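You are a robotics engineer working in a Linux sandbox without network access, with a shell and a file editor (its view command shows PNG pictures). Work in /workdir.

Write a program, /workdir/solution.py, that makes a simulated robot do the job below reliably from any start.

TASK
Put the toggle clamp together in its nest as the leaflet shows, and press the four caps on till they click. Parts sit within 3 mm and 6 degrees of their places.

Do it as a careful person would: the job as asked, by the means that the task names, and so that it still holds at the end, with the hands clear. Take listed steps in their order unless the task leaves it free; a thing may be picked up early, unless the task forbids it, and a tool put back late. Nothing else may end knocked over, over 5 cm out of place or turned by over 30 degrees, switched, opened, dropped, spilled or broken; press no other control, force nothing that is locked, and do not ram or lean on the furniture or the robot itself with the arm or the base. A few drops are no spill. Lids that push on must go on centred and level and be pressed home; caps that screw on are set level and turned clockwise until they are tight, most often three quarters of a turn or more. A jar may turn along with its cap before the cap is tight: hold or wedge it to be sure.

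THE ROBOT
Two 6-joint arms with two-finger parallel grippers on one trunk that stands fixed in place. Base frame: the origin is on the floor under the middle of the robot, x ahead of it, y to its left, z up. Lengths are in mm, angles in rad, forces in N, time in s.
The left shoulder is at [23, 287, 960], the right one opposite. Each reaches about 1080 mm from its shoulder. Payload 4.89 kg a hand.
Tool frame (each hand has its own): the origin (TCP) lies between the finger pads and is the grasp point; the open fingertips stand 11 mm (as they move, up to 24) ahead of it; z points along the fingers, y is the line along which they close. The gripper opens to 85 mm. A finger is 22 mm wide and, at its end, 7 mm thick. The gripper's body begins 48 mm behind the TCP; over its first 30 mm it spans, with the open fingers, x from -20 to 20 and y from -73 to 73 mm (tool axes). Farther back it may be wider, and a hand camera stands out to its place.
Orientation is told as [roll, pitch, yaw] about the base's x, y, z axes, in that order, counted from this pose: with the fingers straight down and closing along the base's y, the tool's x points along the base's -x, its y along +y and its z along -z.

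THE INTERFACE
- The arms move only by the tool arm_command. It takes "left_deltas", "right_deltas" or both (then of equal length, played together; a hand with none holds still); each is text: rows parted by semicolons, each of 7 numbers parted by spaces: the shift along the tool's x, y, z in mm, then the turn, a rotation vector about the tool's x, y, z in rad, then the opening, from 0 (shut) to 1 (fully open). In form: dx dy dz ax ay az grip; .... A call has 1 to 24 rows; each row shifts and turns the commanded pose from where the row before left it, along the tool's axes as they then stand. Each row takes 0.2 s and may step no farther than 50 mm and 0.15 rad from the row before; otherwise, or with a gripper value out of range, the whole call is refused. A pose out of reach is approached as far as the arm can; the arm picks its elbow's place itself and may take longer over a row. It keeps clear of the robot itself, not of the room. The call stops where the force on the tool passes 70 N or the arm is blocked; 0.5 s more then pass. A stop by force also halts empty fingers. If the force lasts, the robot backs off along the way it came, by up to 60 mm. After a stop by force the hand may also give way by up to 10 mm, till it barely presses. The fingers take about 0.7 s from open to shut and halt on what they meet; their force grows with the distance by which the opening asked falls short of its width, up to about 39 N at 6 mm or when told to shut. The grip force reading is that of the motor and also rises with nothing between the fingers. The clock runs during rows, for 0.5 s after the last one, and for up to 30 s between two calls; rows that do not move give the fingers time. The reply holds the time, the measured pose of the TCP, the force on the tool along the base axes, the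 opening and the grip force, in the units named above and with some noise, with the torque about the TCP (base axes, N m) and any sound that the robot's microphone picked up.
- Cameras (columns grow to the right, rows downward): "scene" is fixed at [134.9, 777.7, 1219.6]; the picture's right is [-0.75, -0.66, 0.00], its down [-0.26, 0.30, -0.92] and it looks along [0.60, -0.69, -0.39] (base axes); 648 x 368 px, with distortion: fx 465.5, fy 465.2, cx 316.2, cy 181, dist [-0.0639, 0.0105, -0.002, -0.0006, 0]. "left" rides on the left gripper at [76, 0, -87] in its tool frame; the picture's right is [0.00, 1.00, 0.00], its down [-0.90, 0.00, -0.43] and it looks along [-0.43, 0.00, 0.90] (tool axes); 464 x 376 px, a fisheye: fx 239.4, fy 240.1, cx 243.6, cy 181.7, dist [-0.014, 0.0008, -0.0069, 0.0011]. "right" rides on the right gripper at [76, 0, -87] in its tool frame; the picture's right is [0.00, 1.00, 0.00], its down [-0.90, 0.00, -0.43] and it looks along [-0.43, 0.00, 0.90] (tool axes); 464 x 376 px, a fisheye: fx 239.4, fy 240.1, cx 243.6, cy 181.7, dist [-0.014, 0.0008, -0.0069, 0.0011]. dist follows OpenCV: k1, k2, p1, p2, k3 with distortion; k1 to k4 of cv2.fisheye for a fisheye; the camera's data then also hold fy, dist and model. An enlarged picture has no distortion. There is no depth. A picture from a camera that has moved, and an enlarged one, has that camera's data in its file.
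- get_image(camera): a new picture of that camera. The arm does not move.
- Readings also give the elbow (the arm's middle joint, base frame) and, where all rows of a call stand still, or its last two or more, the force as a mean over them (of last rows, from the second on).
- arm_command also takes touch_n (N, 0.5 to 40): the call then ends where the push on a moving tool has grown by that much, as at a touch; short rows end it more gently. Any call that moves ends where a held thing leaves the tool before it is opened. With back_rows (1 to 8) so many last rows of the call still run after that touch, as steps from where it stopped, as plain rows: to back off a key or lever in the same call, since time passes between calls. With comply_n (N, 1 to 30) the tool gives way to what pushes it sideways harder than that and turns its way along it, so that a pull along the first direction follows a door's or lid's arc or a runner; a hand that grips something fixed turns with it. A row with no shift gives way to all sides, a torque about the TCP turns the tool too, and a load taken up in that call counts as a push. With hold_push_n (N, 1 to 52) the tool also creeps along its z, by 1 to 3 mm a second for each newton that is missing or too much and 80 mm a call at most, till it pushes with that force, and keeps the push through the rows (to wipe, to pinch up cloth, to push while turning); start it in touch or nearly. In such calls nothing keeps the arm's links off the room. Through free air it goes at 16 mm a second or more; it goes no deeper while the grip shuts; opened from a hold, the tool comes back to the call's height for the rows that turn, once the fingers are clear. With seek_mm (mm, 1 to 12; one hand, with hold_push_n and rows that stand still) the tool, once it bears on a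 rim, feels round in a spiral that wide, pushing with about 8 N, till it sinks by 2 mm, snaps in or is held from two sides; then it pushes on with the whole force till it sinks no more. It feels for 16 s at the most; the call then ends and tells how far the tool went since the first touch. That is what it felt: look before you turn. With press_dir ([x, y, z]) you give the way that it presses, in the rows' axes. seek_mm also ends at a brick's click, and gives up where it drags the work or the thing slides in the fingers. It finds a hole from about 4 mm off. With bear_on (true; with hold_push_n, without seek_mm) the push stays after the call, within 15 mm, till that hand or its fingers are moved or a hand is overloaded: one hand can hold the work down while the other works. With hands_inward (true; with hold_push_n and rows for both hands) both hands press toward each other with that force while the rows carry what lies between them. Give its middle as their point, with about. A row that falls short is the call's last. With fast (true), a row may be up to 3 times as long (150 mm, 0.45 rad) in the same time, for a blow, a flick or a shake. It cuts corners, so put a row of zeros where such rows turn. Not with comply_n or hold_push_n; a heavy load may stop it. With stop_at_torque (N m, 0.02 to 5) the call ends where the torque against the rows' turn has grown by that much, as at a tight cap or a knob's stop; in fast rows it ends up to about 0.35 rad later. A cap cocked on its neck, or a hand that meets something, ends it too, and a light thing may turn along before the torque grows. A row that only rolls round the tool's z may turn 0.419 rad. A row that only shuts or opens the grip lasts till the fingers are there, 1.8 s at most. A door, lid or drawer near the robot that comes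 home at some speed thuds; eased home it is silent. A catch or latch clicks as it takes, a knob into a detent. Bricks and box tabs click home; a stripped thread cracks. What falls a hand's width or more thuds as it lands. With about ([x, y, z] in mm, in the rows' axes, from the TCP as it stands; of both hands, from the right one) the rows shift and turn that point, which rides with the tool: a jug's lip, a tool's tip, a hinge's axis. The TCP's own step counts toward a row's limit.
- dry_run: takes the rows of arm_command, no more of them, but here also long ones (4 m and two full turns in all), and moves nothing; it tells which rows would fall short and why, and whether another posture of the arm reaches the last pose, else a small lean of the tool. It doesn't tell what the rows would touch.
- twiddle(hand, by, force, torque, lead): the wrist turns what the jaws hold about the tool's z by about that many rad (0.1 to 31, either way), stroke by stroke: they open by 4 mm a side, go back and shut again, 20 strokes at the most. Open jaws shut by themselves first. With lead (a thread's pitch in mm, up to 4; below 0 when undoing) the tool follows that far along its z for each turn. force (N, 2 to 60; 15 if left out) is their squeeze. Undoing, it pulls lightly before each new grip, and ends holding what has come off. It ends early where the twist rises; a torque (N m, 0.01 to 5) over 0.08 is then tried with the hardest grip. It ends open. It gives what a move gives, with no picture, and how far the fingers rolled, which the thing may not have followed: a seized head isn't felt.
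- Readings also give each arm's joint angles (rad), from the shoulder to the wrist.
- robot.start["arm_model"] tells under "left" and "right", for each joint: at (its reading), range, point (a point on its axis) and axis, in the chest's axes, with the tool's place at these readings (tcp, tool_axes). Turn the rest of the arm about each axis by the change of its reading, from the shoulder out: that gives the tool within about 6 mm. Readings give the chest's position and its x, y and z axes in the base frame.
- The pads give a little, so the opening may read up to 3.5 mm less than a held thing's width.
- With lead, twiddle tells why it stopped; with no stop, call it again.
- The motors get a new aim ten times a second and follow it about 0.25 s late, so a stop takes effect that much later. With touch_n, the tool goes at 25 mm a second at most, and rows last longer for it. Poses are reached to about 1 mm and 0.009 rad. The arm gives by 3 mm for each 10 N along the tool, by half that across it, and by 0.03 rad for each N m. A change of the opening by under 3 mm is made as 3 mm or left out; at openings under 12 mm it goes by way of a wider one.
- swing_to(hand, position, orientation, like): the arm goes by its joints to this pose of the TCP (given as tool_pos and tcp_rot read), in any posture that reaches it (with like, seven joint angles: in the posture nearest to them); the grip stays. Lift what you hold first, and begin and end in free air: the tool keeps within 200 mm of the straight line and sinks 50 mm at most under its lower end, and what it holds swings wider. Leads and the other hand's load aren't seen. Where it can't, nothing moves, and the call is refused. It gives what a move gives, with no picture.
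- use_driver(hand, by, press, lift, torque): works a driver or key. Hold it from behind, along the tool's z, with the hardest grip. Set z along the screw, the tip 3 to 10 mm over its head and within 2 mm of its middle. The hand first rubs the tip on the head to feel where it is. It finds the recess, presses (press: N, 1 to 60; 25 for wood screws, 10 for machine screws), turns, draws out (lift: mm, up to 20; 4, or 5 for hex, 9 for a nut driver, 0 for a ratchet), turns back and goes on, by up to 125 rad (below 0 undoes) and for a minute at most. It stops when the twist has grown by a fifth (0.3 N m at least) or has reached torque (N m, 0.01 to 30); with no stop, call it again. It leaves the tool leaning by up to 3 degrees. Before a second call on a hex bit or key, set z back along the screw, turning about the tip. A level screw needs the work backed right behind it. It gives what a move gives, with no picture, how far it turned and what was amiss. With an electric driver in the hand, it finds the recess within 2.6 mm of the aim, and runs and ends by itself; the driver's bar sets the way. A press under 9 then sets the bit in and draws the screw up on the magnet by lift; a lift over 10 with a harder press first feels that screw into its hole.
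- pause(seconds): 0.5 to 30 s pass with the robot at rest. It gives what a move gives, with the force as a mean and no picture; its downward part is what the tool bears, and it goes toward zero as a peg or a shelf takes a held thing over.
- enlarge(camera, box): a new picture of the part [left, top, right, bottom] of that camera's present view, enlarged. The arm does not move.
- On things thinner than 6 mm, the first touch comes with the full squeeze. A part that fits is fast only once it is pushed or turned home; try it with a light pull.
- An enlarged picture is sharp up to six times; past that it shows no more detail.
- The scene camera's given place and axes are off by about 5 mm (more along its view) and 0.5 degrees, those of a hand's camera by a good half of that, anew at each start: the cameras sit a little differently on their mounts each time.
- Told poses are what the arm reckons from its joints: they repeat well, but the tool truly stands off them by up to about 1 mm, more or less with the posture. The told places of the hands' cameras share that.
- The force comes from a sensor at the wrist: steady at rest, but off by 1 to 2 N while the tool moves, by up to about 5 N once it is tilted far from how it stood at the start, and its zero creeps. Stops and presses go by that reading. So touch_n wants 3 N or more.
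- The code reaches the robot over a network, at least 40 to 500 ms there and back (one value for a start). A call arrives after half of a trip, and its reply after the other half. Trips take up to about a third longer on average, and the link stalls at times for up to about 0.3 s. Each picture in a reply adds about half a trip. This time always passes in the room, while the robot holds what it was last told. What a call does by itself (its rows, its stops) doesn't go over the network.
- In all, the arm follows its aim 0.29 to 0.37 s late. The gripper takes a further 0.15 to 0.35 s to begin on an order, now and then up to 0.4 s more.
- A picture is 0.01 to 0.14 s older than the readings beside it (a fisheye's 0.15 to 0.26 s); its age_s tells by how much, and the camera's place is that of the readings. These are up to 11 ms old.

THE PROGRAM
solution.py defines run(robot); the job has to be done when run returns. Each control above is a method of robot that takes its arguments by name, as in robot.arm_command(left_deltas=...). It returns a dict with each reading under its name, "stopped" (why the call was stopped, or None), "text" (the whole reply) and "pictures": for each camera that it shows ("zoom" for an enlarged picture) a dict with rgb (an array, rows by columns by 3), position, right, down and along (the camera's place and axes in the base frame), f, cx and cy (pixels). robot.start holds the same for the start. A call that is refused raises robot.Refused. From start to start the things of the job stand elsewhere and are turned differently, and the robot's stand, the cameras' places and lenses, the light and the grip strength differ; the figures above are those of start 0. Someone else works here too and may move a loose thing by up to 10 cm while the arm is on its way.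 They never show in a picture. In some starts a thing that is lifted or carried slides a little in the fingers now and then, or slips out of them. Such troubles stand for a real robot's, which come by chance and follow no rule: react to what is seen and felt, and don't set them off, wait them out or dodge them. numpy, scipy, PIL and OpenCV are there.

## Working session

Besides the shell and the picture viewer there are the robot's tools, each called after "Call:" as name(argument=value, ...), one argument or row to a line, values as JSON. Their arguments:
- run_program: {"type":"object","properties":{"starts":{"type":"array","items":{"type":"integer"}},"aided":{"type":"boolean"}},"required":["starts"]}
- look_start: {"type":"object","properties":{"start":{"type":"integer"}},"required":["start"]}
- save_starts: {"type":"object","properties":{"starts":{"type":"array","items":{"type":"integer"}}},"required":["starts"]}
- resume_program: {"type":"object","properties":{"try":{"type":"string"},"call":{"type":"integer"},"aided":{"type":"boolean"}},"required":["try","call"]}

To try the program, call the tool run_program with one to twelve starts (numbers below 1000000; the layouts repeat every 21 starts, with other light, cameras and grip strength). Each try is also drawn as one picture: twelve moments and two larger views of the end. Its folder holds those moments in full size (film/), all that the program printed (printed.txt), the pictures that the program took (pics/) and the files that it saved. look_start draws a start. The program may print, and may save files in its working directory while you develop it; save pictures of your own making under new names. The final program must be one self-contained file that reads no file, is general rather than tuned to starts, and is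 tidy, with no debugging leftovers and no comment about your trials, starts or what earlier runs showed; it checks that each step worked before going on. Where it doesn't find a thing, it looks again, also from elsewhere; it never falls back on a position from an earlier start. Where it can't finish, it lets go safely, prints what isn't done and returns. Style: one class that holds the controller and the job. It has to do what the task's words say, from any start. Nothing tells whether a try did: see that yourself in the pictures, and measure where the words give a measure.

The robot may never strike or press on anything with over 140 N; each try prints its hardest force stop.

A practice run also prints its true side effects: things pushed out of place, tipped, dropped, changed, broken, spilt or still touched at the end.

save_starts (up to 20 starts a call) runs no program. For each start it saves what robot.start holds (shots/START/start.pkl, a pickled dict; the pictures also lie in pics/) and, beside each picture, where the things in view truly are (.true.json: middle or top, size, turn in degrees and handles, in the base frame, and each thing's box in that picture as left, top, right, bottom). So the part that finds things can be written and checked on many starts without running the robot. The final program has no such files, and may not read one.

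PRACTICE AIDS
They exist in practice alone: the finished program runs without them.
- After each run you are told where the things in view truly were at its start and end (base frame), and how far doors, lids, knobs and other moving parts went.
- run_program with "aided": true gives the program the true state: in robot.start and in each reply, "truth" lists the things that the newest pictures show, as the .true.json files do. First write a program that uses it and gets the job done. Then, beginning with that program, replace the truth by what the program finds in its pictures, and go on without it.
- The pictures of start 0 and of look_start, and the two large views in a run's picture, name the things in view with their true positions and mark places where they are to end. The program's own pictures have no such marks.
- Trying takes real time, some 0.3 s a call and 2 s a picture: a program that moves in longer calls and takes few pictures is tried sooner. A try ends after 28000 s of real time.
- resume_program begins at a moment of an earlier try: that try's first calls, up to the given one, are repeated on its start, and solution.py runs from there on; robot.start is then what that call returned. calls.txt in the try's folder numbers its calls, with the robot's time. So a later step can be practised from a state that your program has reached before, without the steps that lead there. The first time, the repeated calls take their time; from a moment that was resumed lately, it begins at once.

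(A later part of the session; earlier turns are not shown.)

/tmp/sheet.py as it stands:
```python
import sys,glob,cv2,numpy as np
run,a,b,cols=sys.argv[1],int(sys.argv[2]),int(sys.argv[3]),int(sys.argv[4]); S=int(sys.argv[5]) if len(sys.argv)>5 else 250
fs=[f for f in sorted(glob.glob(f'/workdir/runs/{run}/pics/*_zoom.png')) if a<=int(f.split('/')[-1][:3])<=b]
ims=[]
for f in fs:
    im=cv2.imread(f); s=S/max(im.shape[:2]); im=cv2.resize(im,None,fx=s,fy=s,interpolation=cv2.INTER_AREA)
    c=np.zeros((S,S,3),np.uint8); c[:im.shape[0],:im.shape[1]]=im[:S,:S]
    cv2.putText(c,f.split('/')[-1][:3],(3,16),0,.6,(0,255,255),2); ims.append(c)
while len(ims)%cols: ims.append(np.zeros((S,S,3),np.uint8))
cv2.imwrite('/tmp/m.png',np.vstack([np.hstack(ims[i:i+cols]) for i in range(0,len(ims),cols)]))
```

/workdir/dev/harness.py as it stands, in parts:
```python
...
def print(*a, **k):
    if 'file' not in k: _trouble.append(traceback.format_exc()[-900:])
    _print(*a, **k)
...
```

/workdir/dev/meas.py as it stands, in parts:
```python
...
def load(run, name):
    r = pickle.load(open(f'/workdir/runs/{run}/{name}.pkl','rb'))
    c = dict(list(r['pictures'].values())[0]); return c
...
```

```bash
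cd /workdir && sed -n 1280,1680p solution.py; tail -8 solution.py
```

```text
        view, found = blob.view, []
        eye = view.camera[:3, 3]
        ground = cv2.erode(self.heights(self.fixtures()), disc(2))
        for name in names:
            form, level = self.shapes[name], -PLATE if name in FIXTURES else min(ground[self.cells(blob.centre)], 0)
            centre = eye + (blob.centre - eye) * (eye[2] - level - min(form.radius, 6)) / eye[2]
            step = np.clip(form.radius / 25, 0.7, 4)
            reach = np.minimum(blob.extent, 60) + (0.7 * form.radius if blob.cut or name not in SMALL else 6)
            frames = []
            for _, frame in search(view, form, self.postures(name, level), centre, reach, step):
                alike = [other for other in frames if abs(other[2, 2] - frame[2, 2]) < 0.5]
                wanted = len(alike) < (2 if name in SMALL else 3)
                if wanted and all(pose_gap(form, frame, other) > 0.4 * form.radius for other in alike):
                    frames.append(frame)
            if name in FIXTURES:
                frames += [frame @ pose(rotation=turn(z=np.pi)) for frame in frames]
            for frame in frames:
                thing = self.thing(name, frame)
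                if name not in FIXTURES:
                    self.lay_down(thing, ground, eye)
                self.refine(thing, views, np.array([2.5, 2, 1.4, 1, 0.7]) * step)
                cover = silhouette(view, carry(thing.frame, form.skin), blob.shrink) > 0
                thing.overlap = (cover & blob.mask).sum() / (cover | blob.mask).sum()
                thing.merit = thing.edges + 0.6 * thing.colours + 0.6 * thing.overlap
                found.append(thing)
        found = [thing for thing in found if thing.edges > 0.55 and thing.overlap > 0.25 and thing.merit > 1.25]
        best = max(found, key=lambda thing: thing.merit, default=None)
        if best is not None and best.name == "rest":
            frames, points = [best.frame @ pose((x, 0, 0)) for x in range(-90, 91, 3)], best.form.sparse[::5]
            best.frame = max(frames, key=lambda frame: sum(woodiness(view, carry(frame, points)) for view in views))
            self.refine(best, views, (5, 3, 2))
        elif best is not None and best.name == "lower cheek":
            self.refine(best, views)
        return best

    def suspects(self, blob):
        """The names of the parts that a blob's size and colours allow."""
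        area = {material: blob.area * likeness(blob.view, blob.colours, material).mean()
                for material in ("steel", "red", "brass", "bronze", "dark")}
        small = blob.area < 1200
        allowed = {"pin": small and area["brass"] > 15, "bush": small and area["bronze"] + area["dark"] > 15,
                   "cap": small and area["dark"] > 30, "link": area["brass"] + area["steel"] * small > 120,
                   "handle": area["red"] > 200, "spindle": area["steel"] > 200, "arm": area["steel"] > 500,
                   "lower cheek": area["steel"] > 900, "upper cheek": area["steel"] > 900}
        return [name for name in allowed if allowed[name]]

    def take_stock(self, views):
        """Add to the known things all that the views show; return the blobs that stay unexplained."""
        for wood in (True, False):
            pending, riddles = {id(view): self.blobs(view, wood) for view in views}, []
            while any(pending.values()):
                blob = max((blobs[0] for blobs in pending.values() if blobs),
                           key=lambda blob: blob.area / (1 + 3 * blob.cut))
                thing = self.identify(blob, FIXTURES if wood else self.suspects(blob), views)
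                if thing is None or not self.admit(thing):
                    riddles.append(pending[id(blob.view)].pop(0))
                    continue
                for view in views:
                    if visible(view, points_of(thing)).any():
                        pending[id(view)] = [new for new in self.blobs(view, wood) if not any(
                            old.view is view and (old.mask & new.mask).sum() > 0.8 * old.mask.sum() for old in riddles)]
        return riddles

    def admit(self, thing):
        """Take a thing into the stock, unless a known one fills its place."""
        if any(other.name == thing.name and length(middle_of(other) - middle_of(thing)) < 8 for other in self.things):
            return False
        if thing.name in GRIPS:
            thing.extra = self.spare(thing.name) >= sum(other.extra for other in self.loose(thing.name))
        self.things.append(thing)
        return True

    def forget(self, thing):
        self.things = [other for other in self.things if other is not thing]

    def review(self, views):
        """Bring the stock up to date with what the views show; return the blobs that stay unexplained."""
        doubted = []
        for thing in [thing for thing in self.things if not thing.fitted]:
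            points = carry(thing.frame, thinned(thing.form.sparse, 5))
            if max(visible(view, points).mean() for view in views) > (0.3 if thing.name in FIXTURES else 0.85):
                self.refine(thing, views, (3, 2, 1.4, 1, 0.7))
                plain = thing.edges > 0.8 and thing.colours > 0.3 and "cheek" not in thing.name  # the cheeks look alike
                if not (thing.edges > 0.5 if thing.fallen else plain) and thing.name not in FIXTURES:
                    doubted.append(thing)
        for thing in doubted:
            self.forget(thing)
        riddles = self.take_stock(views)
        for thing in doubted:
            taken = any(length(middle_of(other) - middle_of(thing)) < 0.8 * thing.form.radius for other in self.loose())
            if thing.edges > 0.55 and thing.colours > 0.3 and not taken:
                self.things.append(thing)
            elif not taken:
                self.lost.append(middle_of(thing))
        return riddles

    def overlook(self, point, sight=-UP):
        wishes = {"aside": (0.14,), "sight": sight}
        return self.go_and_look(self.best_hand(point, 380, **wishes), point, 150, 380, **wishes)

    def survey(self, sight=-UP):
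        """Look over the whole bench; return the blobs that stay unexplained."""
        views = [self.overlook(tile, sight) for tile in self.tiles()]
        self.find_bench(views)
        self.find_leaflet(views, 3)
        return self.review(views)

    def inspect(self, part, hand):
        """Look closely at a part and around it; also at the inside of a cheek's flange and the ends of a lying cap."""
        sides, radius = [0 * UP], part.form.radius
        if "cheek" in part.name:
            sides.append(0.7 * part.frame[:3, 1])
        elif part.name == "cap" and abs(part.frame[2, 2]) < 0.5:
            sides += [part.frame[:3, 2], -part.frame[:3, 2]]
        views = [self.go_and_look(hand, middle_of(part), radius + 28, radius + 170, sight=-UP - side) for side in sides]
        self.review(views)
        return views

    def fallen_part(self, name, views, place):
        """An unknown part that lies or leans anyhow near a place, if the views show one."""
        form, rng, hits, starts = all_round(self.shapes[name]), np.random.default_rng(0), [], []
        postures = [pose(20 * UP - rotation @ form.middle, rotation) for rotation in attitudes(name)
                    if np.ptp(form.sparse @ rotation[2]) < 105]
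        for view in views if name in ROUND else views[:2]:
            hits += [(*hit, view.camera[:3, 3]) for hit in search(
                view, form, postures, np.r_[place[:2], 20], 80, np.clip(form.radius / 25, 1, 3),
                [thing for thing in self.things if thing.name == name])]
        for _, frame, eye in sorted(hits, key=lambda hit: -hit[0]):
            if len(starts) < 24 and all(pose_gap(form, frame, other) > 0.25 * form.radius for other, _ in starts):
                starts.append((frame, eye - carry(frame, form.middle)))

        def fitted(frame, closely=False):
            part = self.thing(name, frame)
            part.form, part.fallen, others = form, True, self.neighbours(part)
            reaches, screens = ((3, 2, 1.4, 1, 0.7), others) if closely else ((6, 4, 2.5, 1.5), ())
            fit(part, views, (4, 4, 5, 0.15, 0.15, 0.1), reaches, screens)
            part.edges, part.colours = np.mean([agreement(view, part, screens) for view in views], 0)
            part.merit = part.edges + 0.6 * part.colours - 2 * sunk(part, others)
            return part
        found = [fitted(shifted(frame, rise * sight / sight[2]))
                 for frame, sight in starts for rise in range(-20, 45, 9)]
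        for _ in range(3):
            found = sorted(found, key=lambda part: -part.merit)[:30]
            for part, flip in product(found[:12:3], np.pi * np.eye(4, 3)):
                for jolt in rng.normal(size=(3, 6)) * (4, 4, 4, 0.1, 0.1, 0.1):
                    change = pose(form.middle + jolt[:3], turn(*flip + jolt[3:])) @ pose(-form.middle)
                    found.append(fitted(part.frame @ change))
        found = [fitted(part.frame, True) for part in sorted(found, key=lambda part: -part.merit)[:12]]
        part = max(found, key=lambda part: part.merit)
        if name == "cap":
            turn_cap(part, views)
        return part if part.edges > 0.65 and part.colours > 0.3 and part.merit > 0.95 else None

    def check_pins(self):
        """See how the pins stand while no plate holds them: a knock may leave one askew or throw it out."""
        if any(thing.fitted and thing.name == "link" for thing in self.things):
            return
        target = np.array([20.0, 30.0, 25.0])
        views = self.look_around(target, 80, 200, SLANTS)
        for part in [thing for thing in self.things if thing.name in SMALL and length(middle_of(thing) - target) < 70]:
            seat = part.frame
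            seen = part.fitted and match(part, views, *SEAT_SPREADS, self.neighbours(part)) > 0.6
            if not (seen and lies_in(part, seat)):
                self.forget(part)
            part.frame = seat
        self.find_fallen(views, target)
        self.review(views)

    def find_fallen(self, views, place):
        """Search the views around a place for all parts that are missing, the largest first."""
        for name in sorted(GRIPS, key=lambda name: -self.shapes[name].radius):
            for _ in range(-self.spare(name)):
                part = self.fallen_part(name, views, place)
                if part is None or not self.admit(part):
                    break

    def find_lost(self):
        """Look again where parts went missing: from above, and from all sides unless they lie plainly on the bench."""
        places, self.lost = self.lost, []
        for place in places:
            flat = [name for name in GRIPS if self.spare(name) < 0 and name not in ROUND]
            self.review([self.overlook(place)])
            for thing in self.loose():
                dubious = self.spare(thing.name) > 0 or thing.name in flat and thing.edges < 0.9
                near = length((middle_of(thing) - place)[:2]) < 80
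                if near and not thing.fallen and (dubious or self.in_the_way(thing)):
                    self.forget(thing)
            if not self.complete():
                self.find_fallen(self.look_around(np.r_[place[:2], 15], 125, 300, (-UP, *SLANTS)), place)

    def in_the_way(self, thing):
        """Whether a thing lies where the clamp is to be."""
        return (np.abs(points_of(thing)[:, :2] - (5, 30)) < (150, 65)).all(1).any()

    def complete(self):
        return all(self.spare(name) >= 0 for name in GRIPS)

    def spare(self, name):
        """How many more loose parts of a kind are known than are needed."""
        return len(self.loose(name)) - sum(step[0] == name for step in self.steps_left())

    def look_for(self, enough):
        """Look for parts till there are enough: among kinds that seem too many, where one went missing, everywhere."""
        for sight in (None, (0.3, 0.4, -1), (-0.4, 0.2, -1), (0, 0, -1)):
            if sight is not None and not enough():
                self.lost += [blob.centre for blob in self.survey(sight)
                              if any(self.spare(name) < 0 for name in self.suspects(blob))][:2]
            for thing in sorted(self.loose(), key=lambda thing: thing.edges + thing.colours):
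                if not enough() and self.spare(thing.name) > 0:
                    self.inspect(thing, self.best_hand(middle_of(thing), 220))
            if not enough():
                self.find_lost()
        return enough()

    # ------------------------------------------------------------ planning

    def obstacles(self, *ignored):
        """Maps of the heights of all things but the ignored ones, each with the things made wider by some more."""
        heights = self.heights([thing for thing in [self.nest, *self.things] if all(thing is not i for i in ignored)])
        return [cv2.dilate(heights, disc(radius)) for radius in (0, 1, 2.2, 5)]

    def crowding(self, tools, skin, maps):
        """The cost of how near a skin comes to the obstacles at these poses."""
        points = carry_all(np.float32(tools), np.float32(skin))
        cells = self.cells(points)
        gaps = np.array([(points[..., 2] - heights[cells]).min(1) for heights in maps])
        return np.where(gaps[0] < 0.4, np.inf, 0.4 * ramp(gaps[0], 2, 0.4) + (2, 0.8, 0.3) @ (gaps[1:] < 0.4))

    def strain(self, hand, tools, width, maps, thorough):
        """The cost of bringing the gripper down to these poses: of its fingertips alone, or thoroughly."""
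        costs = np.full(len(tools), np.inf)
        tilt = np.arccos(np.clip(-tools[:, 2, 2], -1, 1))
        good = np.flatnonzero((tilt < 1.2) & (np.abs(tools[:, 2, 1]) < 0.78))
        if len(good):
            low, easy = self.joints(hand, tools[good])
            high, easy_above = self.joints(hand, self.above(tools[good], width))
            easy &= easy_above & (np.abs(low - high)[:, 5] < 1)
            good, low, high = good[easy], low[easy], high[easy]
        if len(good):
            skin = gripper_skin(width) if thorough else fingertip_corners(width)
            costs[good] = (self.crowding(tools[good], skin, maps) + 0.6 * tilt[good] + 0.4 * ramp(low[:, 2], 0.55, 0.28)
                           + 0.08 * np.abs(low[:, 5]))
            if thorough:
                room = np.minimum(*(self.arm_clearance(hand, joints, width + 2 * PLAY)[0] for joints in (low, high)))
                sight = carry_all(tools[good], np.linspace(0.2, 0.9, 30)[:, None] * self.mount[hand][:3, 3])
                blind = (sight[..., 2] < maps[-1][self.cells(sight)]).any(1)
                costs[good] += np.where(room < 4, np.inf, ramp(room, 25, 4)) + 0.8 * blind + self.bad_luck(tools[good])
        return costs

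    def bad_luck(self, tools):
        """The cost of poses that are like ones at which something has failed."""
        return sum(ramp(length(off[:, :3, 3], axis=1), 20, 8) * ramp(length(off[:, :3, :3], axis=(1, 2)), 1, 0)
                   for off in (tools - tool for tool in self.setbacks))

    def above(self, tools, width):
        """The poses straight above these at which the gripper may travel."""
        corners = np.vstack([box_skin(corners, 200) for corners in gripper_boxes(width)])
        lowest = (tools[..., 2, :3] @ corners.T).min(-1) + tools[..., 2, 3]
        return shifted(tools, np.maximum(self.cruise() + 12 - lowest, 30)[..., None] * UP)

    def least_strain(self, hand, frames, costs, holds, width, maps, limits):
        """For each hold: the least cost of having a part at one of the frames, if under its limit, and at which."""
        tools, columns = frames[:, None] @ holds, np.arange(len(holds))
        totals, unsure = np.full(tools.shape[:2], np.inf), costs[:, None] < limits
        totals[unsure] = costs[np.nonzero(unsure)[0]] + self.strain(hand, tools[unsure], width, maps, False)
        while True:
            rows = totals.argmin(0)
            new = unsure[rows, columns] & (totals[rows, columns] < limits)
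            if not new.any():
                return totals[rows, columns], rows
            at = rows[new], columns[new]
            totals[at], unsure[at] = costs[at[0]] + self.strain(hand, tools[at], width, maps, True), False

    def best_move(self, part, goals, goal_costs, maps, final):
        """The best way for one hand to take a part and set it down at one of the goals, if there is one.

        A small part may be let go a little above its goal where the fingers need the room.
        """
        falls = np.array([0, 3, 6] if part.name == "bush" or part.name == "cap" and not final else [0])
        sources, ends = twins(part.name, part.frame), np.vstack([shifted(goals, fall * UP) for fall in falls])
        end_costs = np.add.outer(0.25 * falls, np.broadcast_to(goal_costs, len(goals))).ravel()
        best, least = None, 100.0
        grips = all_holds(part.name, False) + ([] if final else all_holds(part.name, True))
        for hand, holds in product(self.hands, grips):
            for batch in np.array_split(np.argsort(holds.costs), len(holds.costs) // 100 + 1):
                tools, totals = holds.tools[batch], holds.costs[batch]
                taking, source = self.least_strain(hand, sources, np.zeros(len(sources)), tools, holds.width, maps,
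                                                   least - totals - end_costs.min())
                placing, end = self.least_strain(hand, ends, end_costs, tools, holds.width, maps,
                                                 least - totals - taking)
                k = np.argmin(totals + taking + placing)
                if totals[k] + taking[k] + placing[k] < least:
                    least, (fall, goal) = totals[k] + taking[k] + placing[k], divmod(end[k], len(goals))
                    best = SimpleNamespace(part=part, hand=hand, cost=least, width=holds.width, hold=tools[k],
                                           source=sources[source[k]], goal=goals[goal], fall=falls[fall], final=final)
        return best

    def free_places(self, part):
        """Poses at which a part can rest on the open bench in front of the nest, and their costs."""
        room = cv2.distanceTransform(np.uint8(self.obstacles(part)[0] <= -PLATE), cv2.DIST_L2, 3)
        spots = at_height(np.mgrid[-300:301:15, self.bench[0, 1] + 45:-50:12].reshape(2, -1).T, 0)
        afar = sum(ramp(length(carry(inverse(self.base[hand]), spots)[:, :2] - ARM_BASE[hand][:2], axis=1), 780, 1000)
                   for hand in self.hands) + length(spots - (40, -100, 0), axis=1) / 700
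        frames, costs, seat = [], [], next(seat for name, seat in STEPS if name == part.name)
        leans = TOPPLES if part.fallen and part.name not in ROUND else ()
        for posture in self.postures(part.name, -PLATE, leans)[::1 if part.name in SMALL else 2]:
            points = carry(posture, thinned(part.form.sparse, 6))
            points = points - points.mean(0) * (1, 1, 0) + spots[:, None]
            clear = np.minimum(room[self.cells(points)], points[..., 1] - self.bench[0, 1] - 15).min(1)
            spot = np.argmin(afar + 2 * ramp(clear, 45, 15) + 100 * (clear < 15))
            frame = shifted(posture, points[spot, 0] - carry(posture, thinned(part.form.sparse, 6)[0]))
            askew = Rotation.from_matrix(twins(part.name, frame)[:, :3, :3] @ seat[:3, :3].T).magnitude().min()
            if clear[spot] >= 15:
                frames += list(twins(part.name, frame))
                cost = afar[spot] + (3 if part.name in SMALL else 0.5) * askew + 2 * (bool(leans) and frame[2, 2] < 0.9)
                costs += [cost] * (len(frames) - len(costs))
        return np.array(frames), costs

    def aside(self, part, *ignored):
        """The best way to put a part down where both hands can take it, turned as nearly as may be like its seat."""
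        return self.best_move(part, *self.free_places(part), self.obstacles(part, *ignored), False)

    def plan(self, part, seat, choosy=True):
        """The next move that brings a part to its seat or nearer to it; without a seat, out of the way."""
        direct = None if seat is None else self.best_move(part, twins(part.name, seat), 0, self.obstacles(part), True)
        if direct is not None and (direct.cost < 3 or not choosy):
            return direct
        detour = self.aside(part)
        if detour is not None:
            futile = pose_gap(part.form, detour.goal, detour.source) < 10
            return direct if futile or direct is not None and direct.cost < detour.cost + 1.2 else detour
        if direct is None:
            for other in sorted(self.loose(), key=lambda other: length(middle_of(other) - middle_of(part)))[1:4]:
                if self.aside(part, other) is not None:
                    return self.aside(other)
        return direct

    def best_drag(self, part):
        """The hand, the pose and the shift by which shut fingers can best slide a part into the open, if any can."""
        points, maps, all_maps = points_of(part), self.obstacles(part), self.obstacles()
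        others = [other for other in [self.nest, *self.things] if other is not part]
        room = cv2.distanceTransform(np.uint8(maps[0] < points[:, 2].min() + 1.5), cv2.DIST_L2, 3)

        def hindrance(shift):
            clashes = sum(sunk(self.thing(part.name, shifted(part.frame, share * shift + UP)), others)
                          for share in (0.1, 0.25, 0.5, 0.75, 1))
            return 50 * clashes + ramp(room[self.cells(points + shift)], 30, 0).mean()
        shift = min(at_height(ring(DRAG, count=16), 0), key=hindrance)
        spots = thinned(points[points[:, 2] > self.heights([part])[self.cells(points)] - 1], 6)
        frames, levers = np.array([pose(spot) for spot in spots]), length((spots - points.mean(0))[:, :2], axis=1) / 15
        holds = np.array([pose(2 * UP, turn(z=yaw) @ turn(y=lean) @ FINGERS_DOWN)
                          @ pose((11 * np.sign(lean), 0, -fingertip(0)))  # the fingertips' lower edge
                          for yaw in circle(12) for lean in (-0.6, -0.2, 0.2, 0.6)])
        best, least = None, 100.0
        for hand in self.hands:
            costs, rows = self.least_strain(hand, frames, levers, holds, 0, all_maps, np.full(len(holds), least))
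            tools = frames[rows] @ holds
            costs += self.strain(hand, shifted(tools, shift), 0, maps, True)
            if costs.min() < least:
                best, least = (hand, tools[costs.argmin()], shift), costs.min()
        return best

    def loose(self, *names):
        """The known parts that are not fitted yet; with names, those of these kinds."""
        return [thing for thing in self.things if thing.name in (names or GRIPS) and not thing.fitted]

    # ------------------------------------------------------------ handling

    def gripping(self, hand):
        """Whether the fingers still stand as far apart as the held part is wide."""
        return max(0.4, self.held.width - 4.5) < self.opening(hand) < self.held.width + 4

    def kept(self, hand):
        """Whether the hand still has its part; if not, note where to look for it."""
        if self.held is not None and not self.gripping(hand):
            self.lost.append(carry(self.tool(hand) @ self.held.in_hand, self.held.form.middle) * (1, 1, 0))
            self.held = None
        return self.held is not None

    def release(self, hand, toppling=False):
        """Let go and rise. From a toppling part the fingers first back away and open further, lest it jam in them."""
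        width, self.held = self.held.width, None
        self.set_gap(hand, width + 2 * PLAY)
        for back in (12, 38) if toppling else ():
            self.slide(hand, self.tool(hand) @ pose(-back * UP), 4, touch_n=10)
            self.set_gap(hand, min(width + 25, FULL_GAP))
        self.withdraw(hand, width)

    def withdraw(self, hand, width):
        """Rise from among the parts, at first along the fingers' faces."""
        tool = self.tool(hand)
        top = self.above(tool, width) if self.held is None else self.above_with_load(tool)
        start = shifted(tool, 12 * along_pads(tool))
        top[:2, 3] = start[:2, 3]
        rise = np.linspace(start, top, int(length(top - start) / 15) + 2)
        self.send(hand, [*np.linspace(tool, start, 4)[1:], *rise[1:]])

    def above_with_load(self, tool):
        rise = self.cruise() - carry(tool @ self.held.in_hand, self.held.form.sparse)[:, 2].min()
        return max(self.above(tool, self.held.width), shifted(tool, rise * UP), key=lambda frame: frame[2, 3])

            self.attempt(self.let_go, lambda: self.travel(HANDS[0], self.parking(HANDS[0])))
        undone = [f"fit the {name}" for name, _ in self.steps_left()]
        undone += ["click a cap home" for cap in self.things if cap.name == "cap" and cap.fitted and not cap.clicked]
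        print(f"Not done: {', '.join(undone)}." if undone else "The clamp is assembled and its four caps have clicked.")


def run(robot):
    ClampAssembler(robot).run()
```

Call:
run_program(
  starts=[147,148,149,150,151,153,154,97,98,99],
)

```text
start 147: the program ran to its end; ended at 1724 s after 688 calls; force stops 0; side effects: none; picture: runs/021_start147/film.png
truly, at the start (base frame, mm): pivot pin middle [855.0, -235.0, 766.0], turned -61.0 degrees; pivot pin middle [980.0, -284.0, 758.0], turned -113.0 degrees; pivot pin middle [818.0, -292.0, 766.0], turned -51.0 degrees; pivot pin middle [628.0, -10.0, 758.0], turned 136.0 degrees; lower base cheek middle [765.0, 451.0, 742.0], turned 77.0 degrees; toggle link middle [894.0, -340.0, 760.0], turned -91.0 degrees; bronze bush middle [612.0, -211.0, 746.0], turned 164.0 degrees; upper base cheek middle [915.0, 306.0, 773.0], turned -86.0 degrees; toggle link middle [893.0, -392.0, 760.0], turned -91.0 degrees; bronze bush middle [816.0, -354.0, 754.0], turned -177.0 degrees; clamp arm middle [685.0, 431.0, 746.0], turned 7.0 degrees; clamp handle middle [658.0, -457.0, 749.0], turned -110.0 degrees; clamp spindle middle [658.0, 247.0, 748.0], turned 17.0 degrees; push cap middle [693.0, -327.0, 746.0], turned 83.0 degrees; push cap middle [607.0, -55.0, 746.0], turned 178.0 degrees; push cap middle [629.0, -250.0, 746.0], turned -113.0 degrees
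truly, at the end (base frame, mm): pivot pin middle [821.0, 21.0, 779.0], turned -50.0 degrees; pivot pin middle [856.0, 20.0, 779.0], turned -32.0 degrees; pivot pin middle [788.0, 20.0, 779.0], turned 127.0 degrees; lower base cheek middle [819.0, -5.0, 762.0], turned -89.0 degrees; toggle link middle [839.0, 20.0, 770.0], turned -90.0 degrees; bronze bush middle [788.0, 20.0, 778.0], turned 174.0 degrees; upper base cheek middle [819.0, -5.0, 794.0], turned -90.0 degrees; toggle link middle [839.0, 21.0, 786.0], turned -91.0 degrees; bronze bush middle [855.0, -30.0, 778.0], turned -159.0 degrees; clamp arm middle [855.0, -46.0, 778.0], turned -90.0 degrees; clamp handle middle [805.0, 81.0, 778.0], turned -90.0 degrees; clamp spindle middle [825.0, -110.0, 778.0], turned -90.0 degrees; push cap middle [854.0, -30.0, 795.0], turned 93.0 degrees; push cap middle [788.0, 20.0, 795.0], turned -164.0 degrees; push cap middle [856.0, 20.0, 795.0], turned -87.0 degrees; push cap middle [821.0, 21.0, 795.0], turned 82.0 degrees
Trouble: the left arm did not get through (it fell short).
The clamp is assembled and its four caps have clicked.

start 148: the program ran to its end; ended at 1028 s after 458 calls; force stops 0; side effects: none; picture: runs/021_start148/film.png
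truly, at the start (base frame, mm): pivot pin middle [606.0, -95.0, 758.0], turned -101.0 degrees; pivot pin middle [627.0, -168.0, 758.0], turned 123.0 degrees; pivot pin middle [826.0, -80.0, 766.0], turned -98.0 degrees; pivot pin middle [843.0, -212.0, 766.0], turned 140.0 degrees; lower base cheek middle [909.0, 394.0, 757.0], turned 140.0 degrees; toggle link middle [881.0, -316.0, 760.0], turned -95.0 degrees; bronze bush middle [601.0, -52.0, 746.0], turned 27.0 degrees; upper base cheek middle [864.0, 254.0, 773.0], turned -97.0 degrees; toggle link middle [877.0, -368.0, 760.0], turned -95.0 degrees; bronze bush middle [826.0, -8.0, 754.0], turned -129.0 degrees; clamp arm middle [680.0, 119.0, 746.0], turned 94.0 degrees; clamp handle middle [689.0, -289.0, 749.0], turned -90.0 degrees; clamp spindle middle [705.0, 321.0, 748.0], turned -25.0 degrees; push cap middle [964.0, -32.0, 746.0], turned -5.0 degrees; push cap middle [699.0, -30.0, 746.0], turned -177.0 degrees; push cap middle [1003.0, -245.0, 746.0], turned -151.0 degrees
truly, at the end (base frame, mm): pivot pin middle [856.0, 20.0, 779.0], turned -81.0 degrees; pivot pin middle [854.0, -30.0, 779.0], turned 125.0 degrees; pivot pin middle [821.0, 21.0, 779.0], turned 149.0 degrees; lower base cheek middle [819.0, -6.0, 762.0], turned -90.0 degrees; toggle link middle [839.0, 20.0, 770.0], turned -92.0 degrees; bronze bush middle [854.0, -31.0, 778.0], turned 39.0 degrees; upper base cheek middle [820.0, -6.0, 794.0], turned -90.0 degrees; toggle link middle [839.0, 20.0, 786.0], turned -91.0 degrees; clamp arm middle [855.0, -47.0, 778.0], turned -90.0 degrees; clamp handle middle [806.0, 81.0, 778.0], turned -91.0 degrees; clamp spindle middle [825.0, -110.0, 778.0], turned -90.0 degrees; push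 cap middle [821.0, 21.0, 795.0], turned 24.0 degrees; push cap middle [788.0, 20.0, 795.0], turned -163.0 degrees; push cap middle [856.0, 20.0, 795.0], turned -155.0 degrees; push cap middle [854.0, -30.0, 795.0], turned -98.0 degrees
The clamp is assembled and its four caps have clicked.

start 149: the program ran to its end; ended at 1045 s after 405 calls; force stops 0; side effects: none; picture: runs/021_start149/film.png
truly, at the start (base frame, mm): pivot pin middle [932.0, -46.0, 758.0], turned -173.0 degrees; pivot pin middle [821.0, -440.0, 758.0], turned 91.0 degrees; pivot pin middle [660.0, -406.0, 758.0], turned -35.0 degrees; pivot pin middle [925.0, -103.0, 758.0], turned -76.0 degrees; lower base cheek middle [774.0, 300.0, 742.0], turned 4.0 degrees; toggle link middle [893.0, -328.0, 760.0], turned -90.0 degrees; bronze bush middle [743.0, -218.0, 747.0], turned 89.0 degrees; upper base cheek middle [890.0, 281.0, 773.0], turned -88.0 degrees; toggle link middle [893.0, -380.0, 760.0], turned -90.0 degrees; bronze bush middle [842.0, -170.0, 746.0], turned -70.0 degrees; clamp arm middle [610.0, 295.0, 746.0], turned 106.0 degrees; clamp handle middle [662.0, -19.0, 749.0], turned -158.0 degrees; clamp spindle middle [688.0, 359.0, 748.0], turned -6.0 degrees; push cap middle [659.0, -140.0, 746.0], turned 128.0 degrees; push cap middle [993.0, -283.0, 746.0], turned -101.0 degrees; push cap middle [701.0, -121.0, 746.0], turned 75.0 degrees
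truly, at the end (base frame, mm): pivot pin middle [856.0, 20.0, 779.0], turned -172.0 degrees; pivot pin middle [854.0, -30.0, 779.0], turned -13.0 degrees; pivot pin middle [821.0, 21.0, 779.0], turned -79.0 degrees; lower base cheek middle [819.0, -5.0, 762.0], turned -90.0 degrees; toggle link middle [838.0, 21.0, 770.0], turned -92.0 degrees; bronze bush middle [855.0, -30.0, 778.0], turned 29.0 degrees; upper base cheek middle [820.0, -5.0, 794.0], turned -90.0 degrees; toggle link middle [839.0, 21.0, 786.0], turned -92.0 degrees; bronze bush middle [788.0, 20.0, 778.0], turned -63.0 degrees; clamp arm middle [855.0, -46.0, 778.0], turned -90.0 degrees; clamp handle middle [805.0, 82.0, 778.0], turned -90.0 degrees; clamp spindle middle [825.0, -110.0, 778.0], turned -90.0 degrees; push cap middle [856.0, 20.0, 795.0], turned 148.0 degrees; push cap middle [854.0, -30.0, 795.0], turned -89.0 degrees; push cap middle [788.0, 20.0, 795.0], turned 99.0 degrees; push cap middle [821.0, 21.0, 795.0], turned -51.0 degrees
The clamp is assembled and its four caps have clicked.

start 150: the program ran to its end; ended at 1156 s after 471 calls; force stops 0; side effects: none; picture: runs/021_start150/film.png
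truly, at the start (base frame, mm): pivot pin middle [850.0, -187.0, 758.0], turned -163.0 degrees; pivot pin middle [849.0, -93.0, 766.0], turned 26.0 degrees; pivot pin middle [865.0, -270.0, 766.0], turned -156.0 degrees; pivot pin middle [611.0, -387.0, 758.0], turned 79.0 degrees; lower base cheek middle [811.0, 437.0, 756.0], turned 152.0 degrees; toggle link middle [891.0, -340.0, 760.0], turned -90.0 degrees; upper base cheek middle [763.0, 309.0, 773.0], turned -93.0 degrees; toggle link middle [891.0, -392.0, 760.0], turned -90.0 degrees; bronze bush middle [716.0, -211.0, 746.0], turned 111.0 degrees; clamp arm middle [608.0, 239.0, 746.0], turned -71.0 degrees; clamp handle middle [644.0, 40.0, 749.0], turned -44.0 degrees; clamp spindle middle [677.0, 308.0, 748.0], turned 2.0 degrees; push cap middle [807.0, -76.0, 754.0], turned 140.0 degrees; push cap middle [656.0, -316.0, 746.0], turned -82.0 degrees; push cap middle [610.0, -444.0, 746.0], turned 172.0 degrees
truly, at the end (base frame, mm): pivot pin middle [788.0, 20.0, 779.0], turned -18.0 degrees; pivot pin middle [856.0, 20.0, 779.0], turned -126.0 degrees; pivot pin middle [854.0, -30.0, 779.0], turned 103.0 degrees; lower base cheek middle [819.0, -5.0, 762.0], turned -90.0 degrees; toggle link middle [839.0, 20.0, 770.0], turned -92.0 degrees; upper base cheek middle [820.0, -5.0, 794.0], turned -90.0 degrees; toggle link middle [838.0, 20.0, 786.0], turned -90.0 degrees; bronze bush middle [854.0, -30.0, 778.0], turned 127.0 degrees; clamp arm middle [854.0, -46.0, 778.0], turned -90.0 degrees; clamp handle middle [805.0, 81.0, 778.0], turned -90.0 degrees; clamp spindle middle [825.0, -110.0, 778.0], turned -90.0 degrees; push cap middle [788.0, 20.0, 795.0], turned 163.0 degrees; push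 cap middle [821.0, 21.0, 795.0], turned -54.0 degrees; push cap middle [854.0, -30.0, 795.0], turned -104.0 degrees; push cap middle [856.0, 20.0, 795.0], turned 54.0 degrees
The clamp is assembled and its four caps have clicked.

start 151: the program ran to its end; ended at 1005 s after 434 calls; force stops 0; side effects: none; picture: runs/021_start151/film.png
truly, at the start (base frame, mm): pivot pin middle [854.0, -64.0, 766.0], turned -157.0 degrees; pivot pin middle [732.0, -61.0, 758.0], turned -157.0 degrees; pivot pin middle [1046.0, -437.0, 758.0], turned -10.0 degrees; pivot pin middle [864.0, -373.0, 766.0], turned 12.0 degrees; lower base cheek middle [827.0, 490.0, 758.0], turned 83.0 degrees; toggle link middle [943.0, -328.0, 760.0], turned -90.0 degrees; upper base cheek middle [916.0, 328.0, 773.0], turned -79.0 degrees; toggle link middle [943.0, -380.0, 760.0], turned -90.0 degrees; bronze bush middle [742.0, -117.0, 746.0], turned -82.0 degrees; clamp arm middle [742.0, 91.0, 746.0], turned 76.0 degrees; clamp handle middle [752.0, -323.0, 749.0], turned -94.0 degrees; clamp spindle middle [782.0, 246.0, 748.0], turned 17.0 degrees; push cap middle [962.0, -18.0, 746.0], turned 87.0 degrees; push cap middle [976.0, -449.0, 746.0], turned 27.0 degrees; push cap middle [713.0, -167.0, 746.0], turned 56.0 degrees; push cap middle [707.0, -110.0, 746.0], turned -30.0 degrees
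truly, at the end (base frame, mm): pivot pin middle [871.0, 21.0, 779.0], turned -146.0 degrees; pivot pin middle [906.0, 20.0, 779.0], turned 32.0 degrees; lower base cheek middle [869.0, -5.0, 762.0], turned -90.0 degrees; toggle link middle [889.0, 21.0, 770.0], turned -91.0 degrees; upper base cheek middle [869.0, -5.0, 794.0], turned -90.0 degrees; toggle link middle [889.0, 20.0, 786.0], turned -91.0 degrees; bronze bush middle [904.0, -29.0, 778.0], turned -94.0 degrees; clamp arm middle [904.0, -46.0, 778.0], turned -91.0 degrees; clamp handle middle [855.0, 82.0, 778.0], turned -90.0 degrees; clamp spindle middle [873.0, -110.0, 778.0], turned -90.0 degrees; push cap middle [838.0, 20.0, 795.0], turned 79.0 degrees; push cap middle [904.0, -30.0, 795.0], turned 102.0 degrees; push cap middle [906.0, 20.0, 795.0], turned 61.0 degrees; push cap middle [871.0, 21.0, 795.0], turned -16.0 degrees
The clamp is assembled and its four caps have clicked.

start 153: the program ran to its end; ended at 1138 s after 490 calls; force stops 0; side effects: none; picture: runs/021_start153/film.png
truly, at the start (base frame, mm): pivot pin middle [684.0, -123.0, 758.0], turned -92.0 degrees; pivot pin middle [820.0, -174.0, 766.0], turned 57.0 degrees; pivot pin middle [604.0, -344.0, 758.0], turned -2.0 degrees; pivot pin middle [977.0, -560.0, 758.0], turned 40.0 degrees; lower base cheek middle [969.0, 325.0, 743.0], turned -147.0 degrees; toggle link middle [893.0, -428.0, 760.0], turned -90.0 degrees; bronze bush middle [979.0, -97.0, 746.0], turned 19.0 degrees; upper base cheek middle [897.0, 193.0, 773.0], turned -81.0 degrees; toggle link middle [893.0, -480.0, 760.0], turned -90.0 degrees; clamp arm middle [757.0, 199.0, 746.0], turned 116.0 degrees; clamp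 handle middle [692.0, -366.0, 749.0], turned -76.0 degrees; clamp spindle middle [659.0, 167.0, 748.0], turned -17.0 degrees; push cap middle [671.0, -200.0, 746.0], turned 82.0 degrees; push cap middle [604.0, -124.0, 746.0], turned -140.0 degrees; push cap middle [884.0, -536.0, 746.0], turned -4.0 degrees; push cap middle [612.0, -237.0, 746.0], turned 45.0 degrees
truly, at the end (base frame, mm): pivot pin middle [821.0, -79.0, 779.0], turned -102.0 degrees; pivot pin middle [788.0, -80.0, 779.0], turned 58.0 degrees; pivot pin middle [856.0, -80.0, 779.0], turned 10.0 degrees; pivot pin middle [854.0, -130.0, 779.0], turned 102.0 degrees; lower base cheek middle [819.0, -105.0, 762.0], turned -90.0 degrees; toggle link middle [839.0, -79.0, 770.0], turned -92.0 degrees; bronze bush middle [854.0, -130.0, 778.0], turned 23.0 degrees; upper base cheek middle [819.0, -105.0, 794.0], turned -90.0 degrees; toggle link middle [839.0, -79.0, 786.0], turned 88.0 degrees; clamp arm middle [855.0, -146.0, 778.0], turned -91.0 degrees; clamp handle middle [805.0, -18.0, 778.0], turned -90.0 degrees; clamp spindle middle [824.0, -210.0, 778.0], turned -90.0 degrees; push cap middle [788.0, -80.0, 795.0], turned 81.0 degrees; push cap middle [821.0, -79.0, 795.0], turned -143.0 degrees; push cap middle [854.0, -130.0, 795.0], turned 66.0 degrees; push cap middle [856.0, -80.0, 795.0], turned 77.0 degrees
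The clamp is assembled and its four caps have clicked.

start 154: the program ran to its end; ended at 998 s after 420 calls; force stops 0; side effects: none; picture: runs/021_start154/film.png
truly, at the start (base frame, mm): pivot pin middle [677.0, -220.0, 758.0], turned 47.0 degrees; pivot pin middle [603.0, -28.0, 758.0], turned -28.0 degrees; pivot pin middle [708.0, -136.0, 758.0], turned 172.0 degrees; pivot pin middle [878.0, -323.0, 766.0], turned -165.0 degrees; lower base cheek middle [881.0, 404.0, 759.0], turned 129.0 degrees; toggle link middle [899.0, -360.0, 760.0], turned -87.0 degrees; bronze bush middle [806.0, -12.0, 754.0], turned 76.0 degrees; upper base cheek middle [893.0, 260.0, 773.0], turned -81.0 degrees; toggle link middle [902.0, -412.0, 760.0], turned -87.0 degrees; bronze bush middle [684.0, -1.0, 746.0], turned 125.0 degrees; clamp arm middle [751.0, 255.0, 746.0], turned 90.0 degrees; clamp handle middle [665.0, -391.0, 749.0], turned 83.0 degrees; clamp spindle middle [676.0, 149.0, 748.0], turned 24.0 degrees; push cap middle [1001.0, -411.0, 746.0], turned 122.0 degrees; push cap middle [670.0, -36.0, 746.0], turned -165.0 degrees; push cap middle [947.0, -127.0, 746.0], turned 180.0 degrees
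truly, at the end (base frame, mm): pivot pin middle [856.0, -30.0, 779.0], turned 55.0 degrees; pivot pin middle [821.0, -29.0, 779.0], turned -35.0 degrees; pivot pin middle [788.0, -30.0, 779.0], turned 172.0 degrees; pivot pin middle [854.0, -80.0, 779.0], turned -146.0 degrees; lower base cheek middle [819.0, -55.0, 762.0], turned -90.0 degrees; toggle link middle [839.0, -29.0, 770.0], turned -92.0 degrees; upper base cheek middle [819.0, -55.0, 794.0], turned -90.0 degrees; toggle link middle [839.0, -30.0, 786.0], turned -92.0 degrees; bronze bush middle [788.0, -29.0, 778.0], turned 125.0 degrees; clamp arm middle [856.0, -97.0, 778.0], turned -89.0 degrees; clamp handle middle [805.0, 32.0, 778.0], turned -90.0 degrees; clamp spindle middle [828.0, -160.0, 778.0], turned -90.0 degrees; push cap middle [856.0, -30.0, 795.0], turned 142.0 degrees; push cap middle [788.0, -30.0, 795.0], turned 176.0 degrees; push cap middle [821.0, -29.0, 795.0], turned 175.0 degrees; push cap middle [854.0, -80.0, 795.0], turned 68.0 degrees
The clamp is assembled and its four caps have clicked.

start 97: the program ran to its end; ended at 985 s after 430 calls; force stops 0; side effects: none; picture: runs/021_start97/film.png
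truly, at the start (base frame, mm): pivot pin middle [801.0, -522.0, 758.0], turned 56.0 degrees; pivot pin middle [718.0, -512.0, 758.0], turned -82.0 degrees; pivot pin middle [675.0, -218.0, 758.0], turned -113.0 degrees; pivot pin middle [774.0, -245.0, 758.0], turned 72.0 degrees; lower base cheek middle [710.0, 61.0, 742.0], turned -102.0 degrees; toggle link middle [946.0, -405.0, 760.0], turned -88.0 degrees; bronze bush middle [926.0, 27.0, 754.0], turned -110.0 degrees; upper base cheek middle [933.0, 252.0, 773.0], turned -89.0 degrees; toggle link middle [947.0, -457.0, 760.0], turned -88.0 degrees; bronze bush middle [711.0, -96.0, 746.0], turned 107.0 degrees; clamp arm middle [764.0, 405.0, 746.0], turned 154.0 degrees; clamp handle middle [700.0, -355.0, 749.0], turned -78.0 degrees; clamp spindle middle [798.0, 237.0, 748.0], turned -16.0 degrees; push cap middle [971.0, -304.0, 754.0], turned -97.0 degrees; push cap middle [858.0, -297.0, 754.0], turned -169.0 degrees; push cap middle [894.0, -217.0, 746.0], turned -33.0 degrees
truly, at the end (base frame, mm): pivot pin middle [907.0, -30.0, 779.0], turned 147.0 degrees; pivot pin middle [904.0, -80.0, 779.0], turned -20.0 degrees; pivot pin middle [871.0, -29.0, 779.0], turned -101.0 degrees; pivot pin middle [838.0, -30.0, 779.0], turned 88.0 degrees; lower base cheek middle [869.0, -55.0, 762.0], turned -90.0 degrees; toggle link middle [889.0, -30.0, 770.0], turned -91.0 degrees; upper base cheek middle [870.0, -55.0, 794.0], turned -90.0 degrees; toggle link middle [889.0, -30.0, 786.0], turned -91.0 degrees; bronze bush middle [839.0, -30.0, 778.0], turned 111.0 degrees; clamp arm middle [904.0, -96.0, 778.0], turned -91.0 degrees; clamp handle middle [855.0, 31.0, 778.0], turned -90.0 degrees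; clamp spindle middle [874.0, -160.0, 778.0], turned -90.0 degrees; push cap middle [904.0, -80.0, 795.0], turned -86.0 degrees; push cap middle [907.0, -30.0, 795.0], turned -143.0 degrees; push cap middle [871.0, -29.0, 795.0], turned -23.0 degrees; push cap middle [838.0, -30.0, 795.0], turned 110.0 degrees
The clamp is assembled and its four caps have clicked.

start 98: the program ran to its end; ended at 1012 s after 441 calls; force stops 0; side effects: none; picture: runs/021_start98/film.png
truly, at the start (base frame, mm): pivot pin middle [931.0, -261.0, 758.0], turned -95.0 degrees; pivot pin middle [719.0, -463.0, 745.0], turned 118.0 degrees; pivot pin middle [758.0, -530.0, 758.0], turned 102.0 degrees; pivot pin middle [651.0, -309.0, 758.0], turned -139.0 degrees; lower base cheek middle [939.0, 345.0, 745.0], turned 45.0 degrees; toggle link middle [887.0, -420.0, 760.0], turned -88.0 degrees; bronze bush middle [835.0, -178.0, 754.0], turned 26.0 degrees; upper base cheek middle [896.0, 177.0, 773.0], turned -92.0 degrees; toggle link middle [888.0, -472.0, 760.0], turned -88.0 degrees; bronze bush middle [687.0, -465.0, 746.0], turned 67.0 degrees; clamp arm middle [812.0, 217.0, 746.0], turned -88.0 degrees; clamp handle middle [652.0, -367.0, 749.0], turned 177.0 degrees; clamp spindle middle [643.0, 214.0, 748.0], turned 18.0 degrees; push cap middle [618.0, -56.0, 746.0], turned 140.0 degrees; push cap middle [917.0, -157.0, 746.0], turned 68.0 degrees; push cap middle [1035.0, -399.0, 746.0], turned 5.0 degrees
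truly, at the end (base frame, mm): pivot pin middle [856.0, -80.0, 779.0], turned -33.0 degrees; pivot pin middle [854.0, -130.0, 779.0], turned 128.0 degrees; pivot pin middle [821.0, -79.0, 779.0], turned -126.0 degrees; lower base cheek middle [819.0, -105.0, 762.0], turned -90.0 degrees; toggle link middle [839.0, -79.0, 770.0], turned -92.0 degrees; upper base cheek middle [820.0, -105.0, 794.0], turned -90.0 degrees; toggle link middle [839.0, -80.0, 786.0], turned -92.0 degrees; bronze bush middle [855.0, -130.0, 778.0], turned 86.0 degrees; clamp arm middle [855.0, -147.0, 778.0], turned -90.0 degrees; clamp handle middle [806.0, -18.0, 778.0], turned -90.0 degrees; clamp spindle middle [825.0, -210.0, 778.0], turned -91.0 degrees; push cap middle [821.0, -79.0, 795.0], turned 129.0 degrees; push cap middle [788.0, -80.0, 795.0], turned 64.0 degrees; push cap middle [856.0, -80.0, 795.0], turned -15.0 degrees; push cap middle [854.0, -130.0, 795.0], turned 119.0 degrees
The clamp is assembled and its four caps have clicked.

start 99: the program ran to its end; ended at 1056 s after 472 calls; force stops 0; side effects: none; picture: runs/021_start99/film.png
truly, at the start (base frame, mm): pivot pin middle [689.0, -192.0, 758.0], turned -172.0 degrees; pivot pin middle [884.0, -182.0, 745.0], turned -179.0 degrees; pivot pin middle [869.0, -45.0, 766.0], turned 83.0 degrees; pivot pin middle [821.0, -359.0, 766.0], turned -66.0 degrees; lower base cheek middle [970.0, 463.0, 745.0], turned -86.0 degrees; toggle link middle [893.0, -328.0, 760.0], turned -90.0 degrees; bronze bush middle [851.0, 49.0, 754.0], turned -115.0 degrees; upper base cheek middle [895.0, 298.0, 773.0], turned -90.0 degrees; toggle link middle [893.0, -380.0, 760.0], turned -90.0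 degrees; bronze bush middle [851.0, 3.0, 754.0], turned -26.0 degrees; clamp arm middle [760.0, 271.0, 746.0], turned -102.0 degrees; clamp handle middle [683.0, -396.0, 749.0], turned 107.0 degrees; clamp spindle middle [629.0, 304.0, 748.0], turned 14.0 degrees; push cap middle [624.0, 46.0, 746.0], turned -5.0 degrees; push cap middle [690.0, -57.0, 746.0], turned -169.0 degrees; push cap middle [795.0, -442.0, 746.0], turned -9.0 degrees
truly, at the end (base frame, mm): pivot pin middle [856.0, 20.0, 779.0], turned -146.0 degrees; pivot pin middle [821.0, 21.0, 779.0], turned 10.0 degrees; pivot pin middle [788.0, 20.0, 779.0], turned 123.0 degrees; pivot pin middle [854.0, -30.0, 779.0], turned -51.0 degrees; lower base cheek middle [819.0, -5.0, 762.0], turned -90.0 degrees; toggle link middle [839.0, 21.0, 770.0], turned -91.0 degrees; bronze bush middle [789.0, 20.0, 778.0], turned -82.0 degrees; upper base cheek middle [819.0, -5.0, 794.0], turned -90.0 degrees; toggle link middle [839.0, 21.0, 786.0], turned -91.0 degrees; bronze bush middle [854.0, -30.0, 778.0], turned -103.0 degrees; clamp arm middle [854.0, -46.0, 778.0], turned -91.0 degrees; clamp handle middle [805.0, 82.0, 778.0], turned -90.0 degrees; clamp spindle middle [824.0, -110.0, 778.0], turned -90.0 degrees; push cap middle [856.0, 20.0, 795.0], turned 6.0 degrees; push cap middle [788.0, 20.0, 795.0], turned -155.0 degrees; push cap middle [854.0, -30.0, 795.0], turned 41.0 degrees
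The clamp is assembled and its four caps have clicked.
```

```bash
cd /workdir && ls start0/pics shots | head -40; python - <<'E'
import json,glob
f=sorted(glob.glob('/workdir/shots/*/pics/*scene*.true.json')+glob.glob('/workdir/shots/*/*scene*.true.json'))[0]
print(f); d=json.load(open(f)); print(json.dumps(d)[:1500])
E
grep -n "start147" -r dev/*.log 2>/dev/null | head -2; python /tmp/sheet.py 021_start147 70 420 10 160; ls runs/021_start147/pics | grep -c png
```

```text
shots:
0
1
10
11
12
13
14
15
16
17
18
19
2
3
4
5
6
7
8
9

start0/pics:
000_left.json
000_left.png
000_right.json
000_right.png
000_scene.json
000_scene.png
/workdir/shots/0/pics/000_scene.true.json
{"time_s": 0.0, "things": [{"name": "pivot pin", "centre": [855.0, -235.0, 766.0], "size": [13.0, 13.0, 37.0], "yaw": -61.0, "tilt": 0, "foot_top_z": [748.0, 785.0], "box": [354, 149, 358, 162]}, {"name": "pivot pin", "centre": [980.0, -284.0, 758.0], "size": [13.0, 13.0, 37.0], "yaw": -113.0, "tilt": 0, "foot_top_z": [740.0, 777.0], "box": [330, 139, 334, 151]}, {"name": "pivot pin", "centre": [818.0, -292.0, 766.0], "size": [13.0, 13.0, 37.0], "yaw": -51.0, "tilt": 0, "foot_top_z": [748.0, 785.0], "box": [376, 147, 381, 159]}, {"name": "pivot pin", "centre": [628.0, -10.0, 758.0], "size": [13.0, 13.0, 37.0], "yaw": 136.0, "tilt": 0, "foot_top_z": [740.0, 777.0], "box": [376, 201, 382, 217]}, {"name": "lower base cheek", "centre": [765.0, 451.0, 742.0], "size": [84.0, 98.0, 19.0], "yaw": 77.0, "tilt": 9, "foot_top_z": [725.0, 759.0], "box": [127, 256, 180, 308]}, {"name": "toggle link", "centre": [894.0, -340.0, 760.0], "size": [19.0, 54.0, 4.0], "yaw": -91.0, "tilt": 0, "foot_top_z": [758.0, 762.0], "box": [358, 142, 375, 148]}, {"name": "bronze bush", "centre": [612.0, -211.0, 746.0], "size": [14.0, 14.0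, 12.0], "yaw": 164.0, "tilt": 0, "foot_top_z": [740.0, 752.0], "box": [426, 184, 432, 190]}, {"name": "upper base cheek", "centre": [915.0, 306.0, 773.0], "size": [84.0, 98.0, 19.0], "yaw": -86.0, "tilt": 0, "foot_top_z": [764.0, 783.0], "box": [171, 204, 212, 232]}, {"name": "toggle link", "centre": [893.0, -392.0, 760.0], "size": [19.0, 54.0, 4.0], "yaw": -91.0, "tilt": 
176
```

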